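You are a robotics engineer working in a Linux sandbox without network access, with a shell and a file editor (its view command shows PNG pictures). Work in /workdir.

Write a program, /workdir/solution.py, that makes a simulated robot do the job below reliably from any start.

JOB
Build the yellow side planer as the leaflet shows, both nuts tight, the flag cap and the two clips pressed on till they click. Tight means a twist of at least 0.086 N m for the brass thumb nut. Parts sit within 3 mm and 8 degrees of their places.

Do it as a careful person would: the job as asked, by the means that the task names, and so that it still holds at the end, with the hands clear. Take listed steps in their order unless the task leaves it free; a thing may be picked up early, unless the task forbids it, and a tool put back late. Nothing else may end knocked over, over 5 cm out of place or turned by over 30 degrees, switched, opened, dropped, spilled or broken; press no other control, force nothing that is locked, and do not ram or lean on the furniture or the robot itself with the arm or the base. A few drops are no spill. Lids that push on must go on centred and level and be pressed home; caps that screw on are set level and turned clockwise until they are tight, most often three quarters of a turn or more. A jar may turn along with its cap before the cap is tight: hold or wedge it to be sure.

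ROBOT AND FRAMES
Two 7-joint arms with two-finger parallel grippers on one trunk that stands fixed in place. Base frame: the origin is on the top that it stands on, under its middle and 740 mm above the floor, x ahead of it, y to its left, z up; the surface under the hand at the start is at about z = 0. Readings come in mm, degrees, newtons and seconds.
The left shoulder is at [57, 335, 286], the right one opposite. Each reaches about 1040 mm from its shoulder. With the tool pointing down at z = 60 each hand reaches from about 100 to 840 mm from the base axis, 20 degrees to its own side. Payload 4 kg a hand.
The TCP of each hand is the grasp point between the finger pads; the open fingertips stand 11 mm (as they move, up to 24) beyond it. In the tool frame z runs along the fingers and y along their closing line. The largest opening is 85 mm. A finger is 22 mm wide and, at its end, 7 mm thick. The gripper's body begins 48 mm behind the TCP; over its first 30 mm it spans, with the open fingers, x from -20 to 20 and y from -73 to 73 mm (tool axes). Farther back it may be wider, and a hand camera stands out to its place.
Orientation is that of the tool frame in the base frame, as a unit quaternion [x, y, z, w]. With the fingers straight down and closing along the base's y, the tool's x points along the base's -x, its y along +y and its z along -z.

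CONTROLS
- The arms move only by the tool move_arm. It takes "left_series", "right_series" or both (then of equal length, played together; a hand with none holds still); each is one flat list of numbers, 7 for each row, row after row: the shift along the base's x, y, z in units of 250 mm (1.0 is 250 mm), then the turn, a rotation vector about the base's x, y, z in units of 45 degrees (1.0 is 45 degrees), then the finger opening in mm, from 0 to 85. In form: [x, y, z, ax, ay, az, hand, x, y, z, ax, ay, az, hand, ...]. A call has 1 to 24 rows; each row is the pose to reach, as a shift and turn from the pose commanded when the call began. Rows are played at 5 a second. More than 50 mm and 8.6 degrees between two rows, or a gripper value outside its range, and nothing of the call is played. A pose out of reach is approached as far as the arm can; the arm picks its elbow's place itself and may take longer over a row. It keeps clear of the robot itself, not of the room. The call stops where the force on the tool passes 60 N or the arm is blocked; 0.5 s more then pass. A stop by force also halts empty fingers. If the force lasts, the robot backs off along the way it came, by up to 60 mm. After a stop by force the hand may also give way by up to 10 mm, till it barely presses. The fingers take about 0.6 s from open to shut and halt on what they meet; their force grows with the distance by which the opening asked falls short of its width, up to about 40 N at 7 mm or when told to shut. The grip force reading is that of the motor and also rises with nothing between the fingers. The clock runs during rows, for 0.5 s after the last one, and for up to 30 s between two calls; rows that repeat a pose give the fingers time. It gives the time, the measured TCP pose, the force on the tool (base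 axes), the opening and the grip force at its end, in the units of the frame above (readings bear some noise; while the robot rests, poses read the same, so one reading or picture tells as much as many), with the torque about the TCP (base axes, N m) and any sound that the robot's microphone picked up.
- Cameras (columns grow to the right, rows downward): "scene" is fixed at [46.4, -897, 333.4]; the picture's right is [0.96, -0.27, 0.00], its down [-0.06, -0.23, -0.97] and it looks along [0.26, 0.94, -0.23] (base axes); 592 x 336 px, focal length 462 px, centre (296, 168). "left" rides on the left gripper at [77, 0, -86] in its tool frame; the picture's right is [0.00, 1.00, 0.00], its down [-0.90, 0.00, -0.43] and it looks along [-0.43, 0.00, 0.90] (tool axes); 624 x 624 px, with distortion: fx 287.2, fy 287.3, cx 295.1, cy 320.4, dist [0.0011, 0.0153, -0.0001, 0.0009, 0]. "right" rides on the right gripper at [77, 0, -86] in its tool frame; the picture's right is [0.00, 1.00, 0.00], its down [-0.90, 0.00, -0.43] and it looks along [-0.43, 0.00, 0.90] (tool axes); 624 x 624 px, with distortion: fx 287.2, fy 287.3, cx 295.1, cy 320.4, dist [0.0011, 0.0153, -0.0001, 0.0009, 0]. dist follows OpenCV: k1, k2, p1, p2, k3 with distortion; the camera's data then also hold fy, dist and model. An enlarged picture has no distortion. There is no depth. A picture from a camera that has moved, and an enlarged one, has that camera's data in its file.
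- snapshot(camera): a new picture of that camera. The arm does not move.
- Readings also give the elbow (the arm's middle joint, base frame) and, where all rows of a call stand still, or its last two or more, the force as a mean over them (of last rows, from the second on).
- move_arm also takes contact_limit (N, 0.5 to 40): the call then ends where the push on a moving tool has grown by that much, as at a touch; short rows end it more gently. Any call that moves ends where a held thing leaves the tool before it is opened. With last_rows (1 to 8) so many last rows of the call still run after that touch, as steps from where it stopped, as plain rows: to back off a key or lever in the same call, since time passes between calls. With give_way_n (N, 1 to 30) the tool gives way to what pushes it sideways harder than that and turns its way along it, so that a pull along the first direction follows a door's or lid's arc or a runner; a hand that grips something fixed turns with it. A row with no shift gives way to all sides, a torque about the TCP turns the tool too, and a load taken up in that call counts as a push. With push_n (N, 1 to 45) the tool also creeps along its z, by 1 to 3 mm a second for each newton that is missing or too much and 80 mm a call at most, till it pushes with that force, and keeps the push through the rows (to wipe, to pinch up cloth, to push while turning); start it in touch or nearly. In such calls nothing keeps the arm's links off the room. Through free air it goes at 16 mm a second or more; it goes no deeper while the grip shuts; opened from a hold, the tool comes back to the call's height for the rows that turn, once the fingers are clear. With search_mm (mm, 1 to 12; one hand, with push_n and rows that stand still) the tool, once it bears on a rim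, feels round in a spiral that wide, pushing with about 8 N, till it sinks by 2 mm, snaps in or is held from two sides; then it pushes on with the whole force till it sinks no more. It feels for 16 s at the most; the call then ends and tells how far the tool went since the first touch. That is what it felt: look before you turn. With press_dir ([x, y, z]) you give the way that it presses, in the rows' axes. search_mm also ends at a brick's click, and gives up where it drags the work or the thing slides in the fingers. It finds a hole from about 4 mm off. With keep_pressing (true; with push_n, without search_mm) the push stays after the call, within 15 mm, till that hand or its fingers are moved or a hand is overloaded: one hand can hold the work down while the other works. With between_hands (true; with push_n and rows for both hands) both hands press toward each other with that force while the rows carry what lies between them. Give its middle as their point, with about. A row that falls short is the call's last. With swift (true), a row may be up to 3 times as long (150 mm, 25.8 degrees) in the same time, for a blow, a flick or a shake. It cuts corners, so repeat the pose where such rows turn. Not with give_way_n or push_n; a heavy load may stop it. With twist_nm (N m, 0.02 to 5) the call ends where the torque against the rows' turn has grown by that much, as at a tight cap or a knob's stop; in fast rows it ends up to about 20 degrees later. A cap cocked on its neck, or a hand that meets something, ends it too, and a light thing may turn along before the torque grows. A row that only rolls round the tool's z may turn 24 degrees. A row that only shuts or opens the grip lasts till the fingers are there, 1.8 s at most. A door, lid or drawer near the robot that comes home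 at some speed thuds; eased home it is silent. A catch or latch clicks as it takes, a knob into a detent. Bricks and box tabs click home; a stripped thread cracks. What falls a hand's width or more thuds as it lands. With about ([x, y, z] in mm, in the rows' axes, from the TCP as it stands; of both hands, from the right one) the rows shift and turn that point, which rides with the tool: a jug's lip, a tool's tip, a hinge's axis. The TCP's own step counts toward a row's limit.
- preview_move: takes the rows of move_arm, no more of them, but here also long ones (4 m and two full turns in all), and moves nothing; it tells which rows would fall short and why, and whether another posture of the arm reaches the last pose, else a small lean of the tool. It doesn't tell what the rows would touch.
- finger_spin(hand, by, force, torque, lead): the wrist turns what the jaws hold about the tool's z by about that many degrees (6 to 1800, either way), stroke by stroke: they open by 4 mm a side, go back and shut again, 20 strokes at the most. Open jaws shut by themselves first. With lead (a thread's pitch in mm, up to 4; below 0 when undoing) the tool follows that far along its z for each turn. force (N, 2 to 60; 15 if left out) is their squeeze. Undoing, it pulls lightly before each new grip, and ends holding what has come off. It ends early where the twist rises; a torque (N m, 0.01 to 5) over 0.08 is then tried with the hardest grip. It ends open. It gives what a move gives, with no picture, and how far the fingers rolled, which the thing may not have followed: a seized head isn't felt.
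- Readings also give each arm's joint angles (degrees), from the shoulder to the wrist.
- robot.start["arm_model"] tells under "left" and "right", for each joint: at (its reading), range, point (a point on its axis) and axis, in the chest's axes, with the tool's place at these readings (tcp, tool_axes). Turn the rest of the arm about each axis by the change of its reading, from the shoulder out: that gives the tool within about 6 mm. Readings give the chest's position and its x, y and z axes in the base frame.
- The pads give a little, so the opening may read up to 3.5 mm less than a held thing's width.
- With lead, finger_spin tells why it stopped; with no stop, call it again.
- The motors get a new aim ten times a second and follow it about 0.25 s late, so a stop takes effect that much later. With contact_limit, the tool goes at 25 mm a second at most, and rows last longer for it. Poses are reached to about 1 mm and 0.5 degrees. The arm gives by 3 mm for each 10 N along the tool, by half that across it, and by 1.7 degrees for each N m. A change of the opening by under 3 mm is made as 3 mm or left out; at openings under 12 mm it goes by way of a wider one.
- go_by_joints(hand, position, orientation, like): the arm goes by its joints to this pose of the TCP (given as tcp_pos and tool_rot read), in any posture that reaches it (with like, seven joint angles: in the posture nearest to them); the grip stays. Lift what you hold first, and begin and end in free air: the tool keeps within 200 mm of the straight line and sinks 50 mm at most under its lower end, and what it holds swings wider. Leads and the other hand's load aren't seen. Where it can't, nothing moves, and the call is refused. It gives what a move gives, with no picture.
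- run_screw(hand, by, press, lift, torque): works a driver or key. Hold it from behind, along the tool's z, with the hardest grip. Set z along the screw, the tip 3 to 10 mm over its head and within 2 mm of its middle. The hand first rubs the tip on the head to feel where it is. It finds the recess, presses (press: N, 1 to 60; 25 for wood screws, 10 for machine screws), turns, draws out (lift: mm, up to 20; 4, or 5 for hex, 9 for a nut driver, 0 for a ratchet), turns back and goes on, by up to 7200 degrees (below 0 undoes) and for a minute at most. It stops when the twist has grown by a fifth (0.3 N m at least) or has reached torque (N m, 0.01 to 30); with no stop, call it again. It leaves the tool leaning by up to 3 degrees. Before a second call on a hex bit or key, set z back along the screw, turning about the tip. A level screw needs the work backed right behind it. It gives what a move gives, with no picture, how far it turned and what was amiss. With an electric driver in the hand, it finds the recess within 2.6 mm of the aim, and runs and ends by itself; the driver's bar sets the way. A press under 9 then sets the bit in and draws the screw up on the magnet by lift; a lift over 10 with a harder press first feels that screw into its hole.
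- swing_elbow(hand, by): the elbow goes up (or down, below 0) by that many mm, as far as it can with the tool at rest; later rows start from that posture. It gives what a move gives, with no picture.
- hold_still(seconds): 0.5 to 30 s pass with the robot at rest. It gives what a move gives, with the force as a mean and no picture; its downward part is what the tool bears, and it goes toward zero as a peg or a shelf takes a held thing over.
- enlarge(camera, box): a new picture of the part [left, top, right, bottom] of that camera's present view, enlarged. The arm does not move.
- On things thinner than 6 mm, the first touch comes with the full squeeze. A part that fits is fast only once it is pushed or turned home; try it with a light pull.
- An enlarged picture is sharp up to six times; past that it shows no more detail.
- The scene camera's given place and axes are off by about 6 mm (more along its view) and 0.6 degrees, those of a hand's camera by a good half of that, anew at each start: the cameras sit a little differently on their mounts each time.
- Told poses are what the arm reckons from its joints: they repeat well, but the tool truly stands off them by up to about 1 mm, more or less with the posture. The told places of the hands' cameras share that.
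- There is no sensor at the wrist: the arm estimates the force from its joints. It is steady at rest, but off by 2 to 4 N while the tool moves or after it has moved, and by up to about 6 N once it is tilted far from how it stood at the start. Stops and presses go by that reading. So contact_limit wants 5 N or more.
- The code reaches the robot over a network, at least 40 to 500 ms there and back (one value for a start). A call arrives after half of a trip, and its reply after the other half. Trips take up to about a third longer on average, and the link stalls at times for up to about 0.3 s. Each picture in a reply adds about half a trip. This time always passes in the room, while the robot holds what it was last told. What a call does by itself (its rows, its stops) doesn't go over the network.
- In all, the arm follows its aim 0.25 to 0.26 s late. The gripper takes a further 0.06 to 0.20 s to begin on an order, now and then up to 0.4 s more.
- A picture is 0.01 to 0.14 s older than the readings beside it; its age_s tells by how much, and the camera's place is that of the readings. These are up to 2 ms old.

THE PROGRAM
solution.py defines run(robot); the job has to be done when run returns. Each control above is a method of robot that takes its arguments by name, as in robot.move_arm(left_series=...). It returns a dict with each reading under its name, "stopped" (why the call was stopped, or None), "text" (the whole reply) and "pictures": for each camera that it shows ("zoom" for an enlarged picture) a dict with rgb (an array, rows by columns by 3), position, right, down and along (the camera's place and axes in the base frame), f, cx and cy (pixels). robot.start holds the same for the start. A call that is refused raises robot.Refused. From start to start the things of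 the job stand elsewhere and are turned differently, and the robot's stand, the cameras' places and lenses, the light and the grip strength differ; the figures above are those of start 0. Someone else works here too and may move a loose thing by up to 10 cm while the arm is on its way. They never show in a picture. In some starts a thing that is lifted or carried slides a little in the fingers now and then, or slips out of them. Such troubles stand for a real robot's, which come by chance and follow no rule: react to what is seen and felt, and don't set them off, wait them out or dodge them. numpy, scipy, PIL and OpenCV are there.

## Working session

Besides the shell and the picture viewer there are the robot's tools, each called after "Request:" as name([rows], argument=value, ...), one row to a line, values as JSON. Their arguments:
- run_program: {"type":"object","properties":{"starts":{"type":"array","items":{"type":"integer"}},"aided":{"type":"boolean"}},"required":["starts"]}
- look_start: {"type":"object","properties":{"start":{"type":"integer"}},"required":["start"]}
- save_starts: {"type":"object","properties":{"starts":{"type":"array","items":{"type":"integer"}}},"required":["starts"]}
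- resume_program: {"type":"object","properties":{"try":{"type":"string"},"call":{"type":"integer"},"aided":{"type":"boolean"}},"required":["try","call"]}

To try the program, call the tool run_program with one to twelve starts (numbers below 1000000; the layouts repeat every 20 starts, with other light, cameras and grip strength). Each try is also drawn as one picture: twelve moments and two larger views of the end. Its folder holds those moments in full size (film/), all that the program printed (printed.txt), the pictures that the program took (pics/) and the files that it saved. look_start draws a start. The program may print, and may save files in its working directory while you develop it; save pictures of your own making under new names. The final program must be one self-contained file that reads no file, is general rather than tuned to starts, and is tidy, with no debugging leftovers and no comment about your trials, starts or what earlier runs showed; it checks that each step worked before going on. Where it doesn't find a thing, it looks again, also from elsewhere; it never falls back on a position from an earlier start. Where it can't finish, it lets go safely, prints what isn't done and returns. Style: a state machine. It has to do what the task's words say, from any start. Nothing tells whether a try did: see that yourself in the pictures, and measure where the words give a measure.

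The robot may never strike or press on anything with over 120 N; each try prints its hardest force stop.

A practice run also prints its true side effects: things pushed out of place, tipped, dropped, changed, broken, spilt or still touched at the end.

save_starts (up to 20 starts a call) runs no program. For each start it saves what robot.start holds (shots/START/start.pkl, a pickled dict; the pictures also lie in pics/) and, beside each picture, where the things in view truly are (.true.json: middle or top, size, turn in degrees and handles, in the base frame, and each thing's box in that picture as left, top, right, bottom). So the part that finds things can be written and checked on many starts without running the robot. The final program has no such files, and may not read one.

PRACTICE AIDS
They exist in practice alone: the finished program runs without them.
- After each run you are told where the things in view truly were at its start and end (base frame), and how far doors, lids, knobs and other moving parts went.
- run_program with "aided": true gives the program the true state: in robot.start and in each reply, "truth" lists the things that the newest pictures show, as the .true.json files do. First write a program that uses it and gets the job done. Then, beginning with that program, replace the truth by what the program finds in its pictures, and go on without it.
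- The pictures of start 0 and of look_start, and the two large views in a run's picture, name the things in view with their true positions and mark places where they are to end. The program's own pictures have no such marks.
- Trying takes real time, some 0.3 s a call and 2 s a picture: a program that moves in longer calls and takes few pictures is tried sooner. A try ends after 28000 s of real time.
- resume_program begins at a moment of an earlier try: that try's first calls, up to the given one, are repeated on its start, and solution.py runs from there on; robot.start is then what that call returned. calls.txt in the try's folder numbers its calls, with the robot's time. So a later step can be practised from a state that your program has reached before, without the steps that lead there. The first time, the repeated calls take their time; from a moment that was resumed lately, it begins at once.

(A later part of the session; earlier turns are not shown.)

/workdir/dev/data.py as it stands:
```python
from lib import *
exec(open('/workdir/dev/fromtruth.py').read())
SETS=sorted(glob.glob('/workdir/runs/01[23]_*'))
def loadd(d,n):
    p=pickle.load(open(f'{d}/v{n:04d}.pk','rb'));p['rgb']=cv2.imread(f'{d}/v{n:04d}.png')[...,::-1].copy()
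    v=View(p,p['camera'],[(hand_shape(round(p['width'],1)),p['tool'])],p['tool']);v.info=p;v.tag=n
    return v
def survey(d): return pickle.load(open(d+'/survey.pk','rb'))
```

```bash
cd /workdir; ls; ls runs | tail -20; grep -n "BLOCKS" -A12 src/f_world.py | head -60
```

```text
dev
pics
runs
shots
solution.py
src
start0
v
039_start155
039_start158
039_start159
039_start197
040_start200
040_start201
040_start202
040_start203
040_start204
040_start205
040_start206
040_start207
040_start208
040_start209
040_start210
040_start211
041_start202
042_start202
043_start202
044_start201
52:BLOCKS = Shape([box((-58, -46), (-20, 20), (-1, 9)), box((46, 58), (-20, 20), (-1, 9)), box((-20, 20), (-139, -127), (-1, 9)),
53-                box((-4, 4), (110, 118), (-1, 9)), box((55, 75), (-216, -186), (-1, 8)), box((59, 73), (-309, -301), (-1, 8))])
54-LEAFLET = Shape([Solid([(x, y, z - BOARD_TOP) for x, z in ((192, 0), (390, 272), (420, 272)) for y in (-270, 260)])])
55-
56-
57-def on_board(hull):
58-    return levelled(raised(hull, BOARD_TOP - hull[2, 3]))
59-
60-
61-class World:
62-    """The board, the hull in its jig, the parts that are on it, and the loose ones."""
63-
64-    def __init__(self):
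--
75:        self.bench = [Pillar(apply(hull, solid.corners)) for solid in BOARD.solids + BLOCKS.solids + LEAFLET.solids]
76-        self.set_hull(hull)
77-
78-    def in_jig(self, hull):
79-        gap = step_between(self.board, hull)
80-        return np.hypot(*gap[:2]) < 5 and abs(gap[5]) < 2.5
81-
82-    def set_hull(self, T):
83-        """The board has moved along with a hull that is farther off than its jig allows."""
84-        if not self.in_jig(T):
85-            self.set_board(T)
86-        self.hull = Thing(HULL, T)
87-        self.built = {step: Thing(step.kind, T @ seat) for step, seat in self.seats.items()}
```

```bash
cd /workdir; cat dev/exp14.py; cat dev/t_choose.py; cat dev/rp.py; cat dev/build.py
```

```text
_run13 = run
RESUMES = {654: '040_start202/s0238_CHOOSE', 363: '040_start201/s0185_GRASP'}
def run(robot):
    global RESUME
    t = robot.start['time']
    if t > 1: RESUME = '/workdir/runs/' + RESUMES[min(RESUMES, key=lambda k: abs(k - t))] + '.pk'
    _run13(robot)
# replay Job.choose at run:n, and follow the chain
from rp import *
np.set_printoptions(precision=1,suppress=True)
for r,n in [a.split(':') for a in sys.argv[1:]]:
  job=job_at(r,int(n),'CHOOSE'); print(r,n)
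  for hop in range(4):
    t0=time.time()
    try: st=job.choose()
    except Setback as e: print('  SETBACK',e,f'{time.time()-t0:.0f}s'); break
    p=job.plan; T=p.thing.pose@p.grip.taking
    print('  ',p.thing.kind.name,p.thing.middle,p.arm.name,'slack',job.planner.slack,f'c{p.cost:.1f} lean {lean(T):.0f} w{p.grip.width:.0f}/{p.opening:.0f} g{p.grip.cost:.1f} sound {p.grip.sound} rakes {p.grip.rakes} to',Thing(p.thing.kind,p.goal.pose).middle,'leeway',round(job.planner.leeway(p.arm,p.joints),1),f'{time.time()-t0:.0f}s',flush=True)
    if p.goal.step: break
    job.rakes[job.world.todo[0]]+=p.grip.rakes
    job.world.loose[job.world.loose.index(p.thing)]=Thing(p.thing.kind,p.goal.landing)
# offline replay of saved states and views
from data import *
import time,types,re
_src=open('/workdir/dev/dbg2.py').read(); _KS=PARTS+[HULL]; DBG={}
exec(_src[_src.index('def _load'):_src.index('def _stated')])
def rundir(r): return glob.glob(f'/workdir/runs/{r}')[0]
def setarm(arm,tool,joints,width):
    R=arm.link.readings; R[arm.name+'_tcp_pos']=tool[:3,3]-arm.offset; R[arm.name+'_tool_rot']=Rotation.from_matrix(tool[:3,:3]).as_quat()
    R[arm.name+'_joint angles']=joints; R[arm.name+'_grip_width']=width
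def job_at(r,n,state='*'):
    d=rundir(r); s0=pickle.load(open(d+'/start0.pk','rb'))
    for h in ('left','right'): s0.update({h+'_tcp_pos':[0,0,0],h+'_tool_rot':[0,1,0,0],h+'_grip_width':85,h+'_joint angles':[0]*7,h+'_finger_force':30})
    job=Job(types.SimpleNamespace(start=s0)); f=[f for f in sorted(glob.glob(f'{d}/s[0-9]*_{state}.pk'),key=os.path.getmtime) if int(f.split('/')[-1][1:5])<=n][-1]
    job.state=_load(job,pickle.load(open(f,'rb'))); job.dir=d
    return job
def use_view(job,n):
    v=loadd(job.dir,n); v.wood=v.info['wood']; arm=job.arms[v.info['arm']=='right']; setarm(arm,v.tool,v.info['joints'],v.info['width'])
    base=list(v.screens)
    def look(*a,**k): v.screens=list(base); return v
    arm.look=look; return arm,v
def loglines(r): return open(rundir(r)+'/log.txt').read().split('\n')
import sys,glob
s=''.join(open(f).read() for f in sorted(glob.glob('/workdir/src/*.py')))
for f in sys.argv[1:]: s+='\n'+open(f'/workdir/dev/{f}.py').read()
open('/workdir/solution.py','w').write(s); compile(s,'s','exec'); print(s.count('\n'),'lines')
```

```bash
cd /workdir; sed -i 's/box((59, 73), (-309, -301), (-1, 8))/box((21, 73), (-309, -301), (-1, 8))/' src/f_world.py; cat src/j_job.py
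```

```text
# ---------------------------------------------------------------- the job, as a state machine

class State(enum.Enum):
    FIND_HULL = enum.auto()
    CALIBRATE = enum.auto()
    SURVEY = enum.auto()
    CHOOSE = enum.auto()
    APPROACH = enum.auto()
    RAKE = enum.auto()
    GRASP = enum.auto()
    CARRY = enum.auto()
    SET_ASIDE = enum.auto()
    INSERT = enum.auto()
    SCREW = enum.auto()
    PRESS = enum.auto()
    PUSH = enum.auto()
    RELEASE = enum.auto()
    INSPECT = enum.auto()
    RECOVER = enum.auto()
    FINISH = enum.auto()
    END = enum.auto()


MISREADINGS = ValueError, cv2.error, QhullError        # what a picture that shows nothing usable can lead to
PATIENCE = 15               # setbacks that one step may have
INSPECTIONS = 3             # at most, before the cover and at the end
FUMBLES = 3                 # setbacks with one hold, after which the part is put back
RAKES = 6                   # at most, in one step
TOUCH, PULL, FIRM, HARDEST_PRESS = 8.0, 12.0, 18.0, 52.0        # N
TIGHT = 0.18                # N m
THREAD_PITCH = 0.8
NUT_GRIP = 16.0, 24.0       # the openings with which a nut is held and let go
LOOK_FROM = 55.0            # how far above a grip the hand stops for a close look
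NEXT = {"set": State.RELEASE, "screw": State.SCREW, "press": State.PRESS}
RETRIES = [(0, 0), (0, 0), (1.2, 0), (-1.2, 0), (0, 1.2), (0, -1.2), (2.4, 0), (-2.4, 0)]


class Job:
    """Each state is the method of its name, and returns the next state."""

    def __init__(self, robot):
        self.link = Link(robot)
        self.arms = [Arm(self.link, name) for name in ("left", "right")]
        self.world = World()
        self.planners = [Planner(self.world, self.arms, slack) for slack in (0, 1, 1.7)]
        self.planner, self.router = self.planners[:2]       # one plans a pick, and a slacker one what follows it
        self.crew = Crew(self.planners)
        self.eyes = Eyes(self.crew)
        self.calibrated = False
        self.plan = None
        self.held = None            # the held part's pose in the tool's frame
        self.seat = None            # where it is going, as the working arm tells it
        self.barred = []
        self.fumbles = 0
        self.inspections = collections.Counter()
        self.rakes = collections.Counter()
        self.setbacks = collections.Counter()

    def run(self, state=State.FIND_HULL):
        while state is not State.END:
            try:
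                state = getattr(self, state.name.lower())()
            except (Setback, *MISREADINGS) as setback:
                print(f"{state.name}: {setback}")
                state = State.RECOVER if self.patient() else State.FINISH

    def patient(self):
        """Counts a setback against the present step, and tells whether to go on with it."""
        step = next(iter(self.world.todo), None)
        self.setbacks[step] += 1
        return self.setbacks[step] <= PATIENCE

    def find_hull(self):
        self.world.set_board(levelled(self.eyes.find_hull()))
        return State.CALIBRATE

    def calibrate(self):
        hulls = [self.eyes.calibrate(arm) for arm in self.arms]
        self.world.set_board(on_board(hulls[1]))
        for arm, hull in zip(self.arms, hulls):
            arm.offset = self.world.board[:3, 3] - hull[:3, 3]
            arm.aim = shift(*arm.offset) @ arm.aim
        self.calibrated = True
        return State.SURVEY

    def survey(self):
        self.eyes.survey()
        return State.CHOOSE

    def choose(self):
        world = self.world
        for step, thing in itertools.product(world.todo, list(world.loose)):
            if step.kind is world.todo[0].kind and step.way == "set" and thing in world.loose and world.is_on(step, thing):
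                world.loose.remove(thing)
                world.build_in(step, world.seat(step, thing.pose))
        step = next(iter(world.todo), None)
        if (step is None or step.kind is COVER) and self.inspections[step] < INSPECTIONS:
            return State.INSPECT
        if step is None:
            return State.FINISH
        things = [thing for thing in world.loose if thing.kind is step.kind]
        if not things:
            world.loose = []
            raise Setback(f"no {step.kind.name} is to be seen")
        for self.planner, self.router in zip(self.planners, self.planners[1:]):
            plan = self.planner.choose(things, step, self.barred)
            if not (plan and plan.grip.sound) and self.rakes[step] < RAKES and self.planner is self.planners[0]:
                plan = next(filter(None, (self.router.raking(thing, self.barred) for thing in things)), plan)
            if plan:
                self.plan = plan
                return State.APPROACH
        self.barred = []
        self.eyes.doubts += things
        raise Setback(f"the {step.kind.name} lies where no hand can take it")

    def approach(self):
        plan, world = self.plan, self.world
        arm, thing = plan.arm, plan.thing
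        pick = thing.pose @ plan.grip.taking
        self.barred.append((arm, pick))
        if arm.opening > max(60, plan.opening):
            arm.set_opening(plan.opening)
        if np.linalg.norm(step_between(arm.aim, raised(pick, LOOK_FROM))) > 25:
            self.crew.travel(arm, pick, plan.joints)
        arm.opening = plan.opening
        arm.move(raised(pick, LOOK_FROM), raised(pick, LOOK_FROM))
        seen = self.eyes.confirm(arm, thing)
        if seen is None:
            self.eyes.doubts.append(thing)
            raise Setback(f"the {thing.kind.name} is not where it was seen")
        self.barred.pop()
        plan.thing = world.loose[world.loose.index(thing)] = seen
        change = np.linalg.norm(step_between(pick, plan.thing.pose @ plan.grip.taking))
        cost, opening = (self.router if plan.grip.rakes else self.planner).pick_cost(plan.thing, plan.grip)
        if change > (9 if cost < np.inf else 1):
            return State.CHOOSE if self.patient() else State.FINISH
        arm.opening = plan.opening = opening if cost < np.inf else plan.opening
        return State.RAKE if plan.grip.rakes else State.GRASP

    def rake(self):
        """Slides a part that lies too cramped for a sound grip along: between the open fingers or, from a column's foot, in a pinch."""
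        plan = self.plan
        arm, thing, grip = plan.arm, plan.thing, plan.grip
        start = thing.pose @ grip.taking
        self.barred.append((arm, start))
        self.rakes[self.world.todo[0]] += 1
        arm.move(raised(start, LOOK_FROM - 10))
        if not arm.feel(start, TOUCH, step=5):
            if grip.draws:
                arm.feel(thing.pose @ grip.tool, TOUCH - 2)
                arm.set_opening(grip.width - thing.kind.squeeze)
            arm.feel(shift(*plan.goal.pose[:2, 3] - thing.pose[:2, 3]) @ arm.aim, TOUCH, step=5)
            arm.set_opening(plan.opening)
        arm.move(raised(arm.aim, LOOK_FROM), step=15)
        self.world.loose.remove(thing)
        return State.SURVEY

    def grasp(self):
        plan, world = self.plan, self.world
        arm, thing, grip = plan.arm, plan.thing, plan.grip
        pick = thing.pose @ grip.taking
        self.barred.append((arm, pick))
        arm.move(raised(pick, LOOK_FROM - 10))
        if arm.feel(pick, TOUCH + 2, step=5) and arm.tool[2, 3] > pick[2, 3] + 2:
            raise Setback(f"the fingers met something on their way down to the {thing.kind.name}")
        miss = (inv(arm.tool) @ pick)[:3, 3] * (1, 0, 1)
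        arm.set_opening(grip.width - thing.kind.squeeze)
        if not self.holding():
            arm.set_opening(plan.opening)
            self.eyes.doubts.append(thing)
            raise Setback(f"the fingers did not shut on the {thing.kind.name}")
        world.loose.remove(thing)
        self.link.snapped = False
        self.held = shift(*miss) @ inv(grip.tool)
        if plan.goal.step and world.is_on(plan.goal.step, thing):
            self.seat = shift(*thing.pose[:2, 3] - plan.goal.pose[:2, 3]) @ plan.goal.pose
            return NEXT[plan.goal.step.way]
        arm.move(raised(arm.aim, LIFT), step=8)
        if self.look_in_hand() < 0.48:
            self.put_down()
            raise Setback(f"the {thing.kind.name} did not hang in the fingers as planned")
        self.fumbles = 0
        return State.CARRY

    def holding(self):
        arm, width = self.plan.arm, self.plan.grip.width
        return 0.72 * width < arm.width < width + 4 and arm.reading("finger_force") > 0.9

    def look_in_hand(self):
        """Measures the held part's pose; returns how well the picture bears that out."""
        plan = self.plan
        if not self.holding():
            raise Setback(f"the {plan.thing.kind.name} has slipped out of the fingers")
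        fit = self.eyes.in_hand(plan.arm, plan.thing.kind, self.held)
        if fit.support > 0.6:
            self.held = fit.pose
        return fit.support

    @property
    def grip(self):
        """The grip as it was last seen."""
        return Grip(inv(self.held), inv(self.held), self.plan.grip.width)

    def carry(self):
        plan = self.plan
        arm, grip = plan.arm, self.grip
        for goal in self.router.goals_for(plan, grip):
            way = self.router.carriage(arm, arm.joints, arm.aim, plan.thing, grip, goal)
            if way:
                plan.goal = goal
                arm.follow(way)
                return State.INSERT if goal.step else State.SET_ASIDE
        self.put_down()
        raise Setback(f"the {plan.thing.kind.name} can be set nowhere as it is held")

    def put_down(self):
        """Lowers what is held onto whatever is under it, and lets go."""
        arm = self.plan.arm
        lowest = self.plan.thing.kind.shape.lowest(arm.tool @ self.held)
        arm.feel(raised(arm.aim, -max(1.0, lowest)), TOUCH - 2, step=5)
        self.let_go()

    def let_go(self):
        arm = self.plan.arm
        arm.set_opening(self.plan.grip.width + 8)
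        self.held = None
        arm.move(raised(arm.aim, LOOK_FROM - 10), step=15)

    def set_aside(self):
        plan = self.plan
        self.look_in_hand()
        grip = self.grip
        place, early = plan.goal.pose @ grip.tool, self.router.place_cost(plan.thing, grip, plan.goal)[1]
        plan.arm.move(raised(place, early + 6), step=8)
        plan.arm.feel(raised(place, early or -plan.thing.kind.overshoot), TOUCH - 2)
        self.let_go()
        self.world.loose.append(Thing(plan.thing.kind, plan.goal.landing))
        return State.CHOOSE if self.patient() else State.FINISH

    def insert(self):
        plan, world = self.plan, self.world
        arm, kind, step = plan.arm, plan.thing.kind, plan.goal.step
        for offset in RETRIES:
            self.link.snapped = False
            hull = self.look_at_base()
            self.look_in_hand()
            grip = self.grip
            plan.goal.pose = world.seat(step, plan.goal.pose)
            self.seat = hull @ inv(world.hull.pose) @ plan.goal.pose
            cost, early = self.router.place_cost(plan.thing, grip, plan.goal)
            if cost == np.inf:
                break
            place = self.seat @ grip.tool
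            across = place[:3, 1] * (1, 1, 0)
            place = shift(*offset[0] * np.cross(across, EZ) + offset[1] * across) @ place
            arm.move(raised(place, kind.engages + HOVER), raised(place, kind.engages + 4), step=8)
            if self.lower(raised(place, early or -kind.overshoot), early):
                return NEXT[step.way]
            arm.move(raised(arm.aim, place[2, 3] - arm.aim[2, 3] + kind.engages + HOVER), step=8)
        print(f"INSERT: the {kind.name} did not go on; it is taken anew")
        plan.goal = Goal(plan.thing.pose)
        return State.CARRY if self.patient() else State.FINISH

    def lower(self, goal, early):
        """Lowers the held part gently, then firmly, then feeling round. Tells whether it has found its seat."""
        arm, kind, step = self.plan.arm, self.plan.thing.kind, self.plan.goal.step
        centred = np.hypot(*apply(inv(self.held), (0, 0, fingertip(arm.width) - 5))[:2]) < 12
        enough = max(step.leeway, kind.drops + 1.2)
        arm.feel(goal, TOUCH)
        height = self.height()
        for _ in range(3):
            if not centred and step.leeway + early < height < kind.engages - 4:
                arm.stir(FIRM)
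                arm.feel(goal, 0.6 * FIRM)
                height = self.height()
        if height > step.leeway + early and centred and not kind.gentle:
            arm.feel(goal, FIRM)
            height = self.height()
        if height > enough and centred and not kind.gentle:
            arm.search()
            height = self.height()
        return height <= enough

    def height(self):
        """How far above its seat the held part is seen; infinite if it is askew."""
        self.look_in_hand()
        T = self.plan.arm.tool @ self.held
        return self.plan.thing.kind.height(T, self.seat) if np.linalg.norm(step_between(self.seat, T)[3:]) < 6 else np.inf

    def look_at_base(self):
        """The hull's pose as the working arm tells it. A held cover hides the hull, and is taken aside for that."""
        arm, kind = self.plan.arm, self.plan.thing.kind
        hover = arm.aim
        if kind is COVER:
            arm.move(raised(hover, 30), shift(90, 0, 30) @ hover)
        hull = self.eyes.base(arm, [(kind.shape, arm.tool @ self.held)])
        if kind is COVER:
            arm.move(raised(hover, 30), hover)
        return hull

    def screw(self):
        arm = self.plan.arm
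        shut, wide = NUT_GRIP
        nut = (arm.tool @ self.held)[:3, 3]
        left = nut[2] - self.seat[2, 3]
        lowest = pose(swing(arm.aim[:3, 2], -EZ) @ arm.aim[:3, :3], nut + EZ * (1.8 + fingertip(shut) - left))

        def at(roll, strokes):
            return raised(lowest, max(0.0, left - THREAD_PITCH * strokes / 5)) @ turn(EZ, roll)

        arm.play([shift(*nut) @ turn(-EZ, roll) @ shift(*-nut) @ arm.aim for roll in np.linspace(0, STROKE, 5)[1:]], [shut] * 4)
        arm.set_opening(wide)
        self.held = None
        arm.move(at(STROKE, 0))
        rolls = np.array([1, -1, -3, -3, -1, 1, 3, 3]) * STROKE / 3
        openings = [wide] * 3 + [shut] * 4 + [wide]
        loose, done = min(30.0, left / THREAD_PITCH * 180 / STROKE - 8), 0     # strokes: while the nut is sure to run free, and made
        while done + 3 <= loose and not arm.play([at(roll, done + k) for k in range(3) for roll in rolls], openings * 3)["stopped"]:
            done += 3
        tight = 0
        for k in range(done, 70):
            arm.opening = wide
            arm.move(at(-STROKE, k))
            reply = self.link.call("finger_spin", hand=arm.name, by=2 * STROKE, force=15, torque=TIGHT, lead=THREAD_PITCH)
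            arm.aim, arm.opening = arm.tool, arm.width
            if "nothing" in str(reply["stopped"]):
                break
            if "twist" in str(reply["stopped"]):
                tight += 2
            else:       # a second stroke means that the twist rose, and that the hardest grip slid on the nut
                tight = tight + 1 if float(reply.get("strokes", 1)) > 1 else 0
            if tight >= 4:
                return State.RELEASE
        raise Setback("the nut did not get tight")

    def press(self):
        """Presses the held part home. Where it slides in the fingers before it clicks, it is left on its peg."""
        arm = self.plan.arm
        left = (arm.tool @ self.held)[2, 3] - self.seat[2, 3]
        if self.bear_down(max(left, 1.2) + 1.5):
            return State.RELEASE
        on_peg = arm.aim
        if arm.feel(raised(on_peg, 7.5), PULL):        # it is fast, though nothing was heard
            return State.RELEASE
        arm.feel(on_peg, TOUCH)
        return State.PUSH

    def push(self):
        """Presses the part home from above, with the shut fingers."""
        arm, step = self.plan.arm, self.plan.goal.step
        self.let_go()
        tool, joints = self.planner.pushing(arm, step.kind, self.seat)
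        self.crew.travel(arm, tool, joints)
        arm.opening = 0.0
        arm.move(raised(tool, LOOK_FROM), raised(tool, LOOK_FROM))
        self.find_seat()
        tool = shift(*self.seat[:2, 3] - tool[:2, 3]) @ tool
        arm.move(raised(tool, 12), step=15)
        if not arm.feel(raised(tool, -6), TOUCH) or not self.bear_down(step.leeway):
            arm.move(raised(arm.aim, LOOK_FROM), step=15)
            raise Setback(f"the {step.kind.name} did not click")
        arm.move(raised(arm.aim, 4))
        return State.RELEASE

    def bear_down(self, depth):
        """Presses ever harder, till the part clicks or the hand has sunk by the depth, and eases off. Tells whether it clicked."""
        arm = self.plan.arm
        start, resting = arm.aim, arm.reading("ft_force")[2]
        for by in np.arange(2.5, 36, 2.5):
            if self.link.snapped or start[2, 3] - arm.tool[2, 3] > depth or arm.reading("ft_force")[2] - resting > HARDEST_PRESS:
                break
            if arm.play([raised(start, 1.2 - by)] + [raised(start, -by)] * 2)["stopped"]:
                break
        arm.play(line(arm.aim, raised(start, arm.tool[2, 3] - start[2, 3] - 1), 5, 5))
        return self.link.snapped

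    def find_seat(self):
        """Measures anew where the seat is, with the part on it."""
        step = self.plan.goal.step
        hull = self.eyes.base(self.plan.arm, [(step.kind.shape, self.seat)])
        self.seat = hull @ inv(self.world.hull.pose) @ self.world.seat(step, self.seat)

    def release(self):
        plan, world = self.plan, self.world
        arm, step = plan.arm, plan.goal.step
        self.let_go()
        if step.way != "set":
            self.find_seat()
        seen = self.eyes.near_seat(arm, step.kind, self.seat)
        if seen is None:
            raise Setback(f"the {step.kind.name} is not on its seat")
        if not is_home(seen, self.seat):
            print(f"RELEASE: the {step.kind.name} is caught above its seat; it is taken anew")
            world.loose.append(seen)
            return State.CHOOSE if self.patient() else State.FINISH
        world.build_in(step, world.seat(step, self.seat))
        self.barred = []
        return State.CHOOSE

    def inspect(self):
        """Looks over what the cover is about to hide or, at the end, over the parts on top."""
        world, arm = self.world, self.plan.arm
        stage = next(iter(world.todo), None)
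        self.inspections[stage] += 1
        if not self.crew.hover(arm, looking_down(*world.hull.pose[:2, 3], 190)):
            raise Setback(f"the {arm.name} arm does not reach over the hull")
        hull = self.eyes.base(arm)
        amiss = [step for step, seat in world.seats.items() if (stage or step.way == "press")
                 and not is_home(self.eyes.near_seat(arm, step.kind, hull @ seat, world.built[step]), hull @ seat)]
        for step in amiss:
            world.take_out(step)
        if amiss:
            raise Setback("no longer on its seat: " + ", ".join(step.kind.name for step in amiss))
        self.inspections[stage] = INSPECTIONS
        return State.CHOOSE

    def recover(self):
        for arm in self.arms:
            arm.aim = arm.tool
        if self.held is not None and self.holding():
            self.fumbles += 1
            if self.fumbles >= FUMBLES:
                self.plan.goal = Goal(self.plan.thing.pose)
            self.plan.arm.move(raised(self.plan.arm.aim, LIFT), step=8)
            self.look_in_hand()
            return State.CARRY
        self.unhand()
        return State.SURVEY if self.calibrated else State.FIND_HULL

    def unhand(self):
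        """Opens fingers that are shut on nothing, or on something that they do not carry."""
        self.held = None
        if self.plan and self.plan.arm.opening < self.plan.grip.width:
            self.plan.arm.set_opening(max(self.plan.arm.width, self.plan.grip.width) + 8)

    def finish(self):
        with contextlib.suppress(Setback):
            if self.held is not None and self.holding():
                self.put_down()
        with contextlib.suppress(Setback):
            self.unhand()
        for arm in self.arms:
            with contextlib.suppress(Setback):
                self.crew.park(arm)
        todo = [step.kind.name for step in self.world.todo]
        print("Not done: " + ", ".join(todo) if todo else "The planer is built.")
        return State.END


def run(robot):
    Job(robot).run()
```

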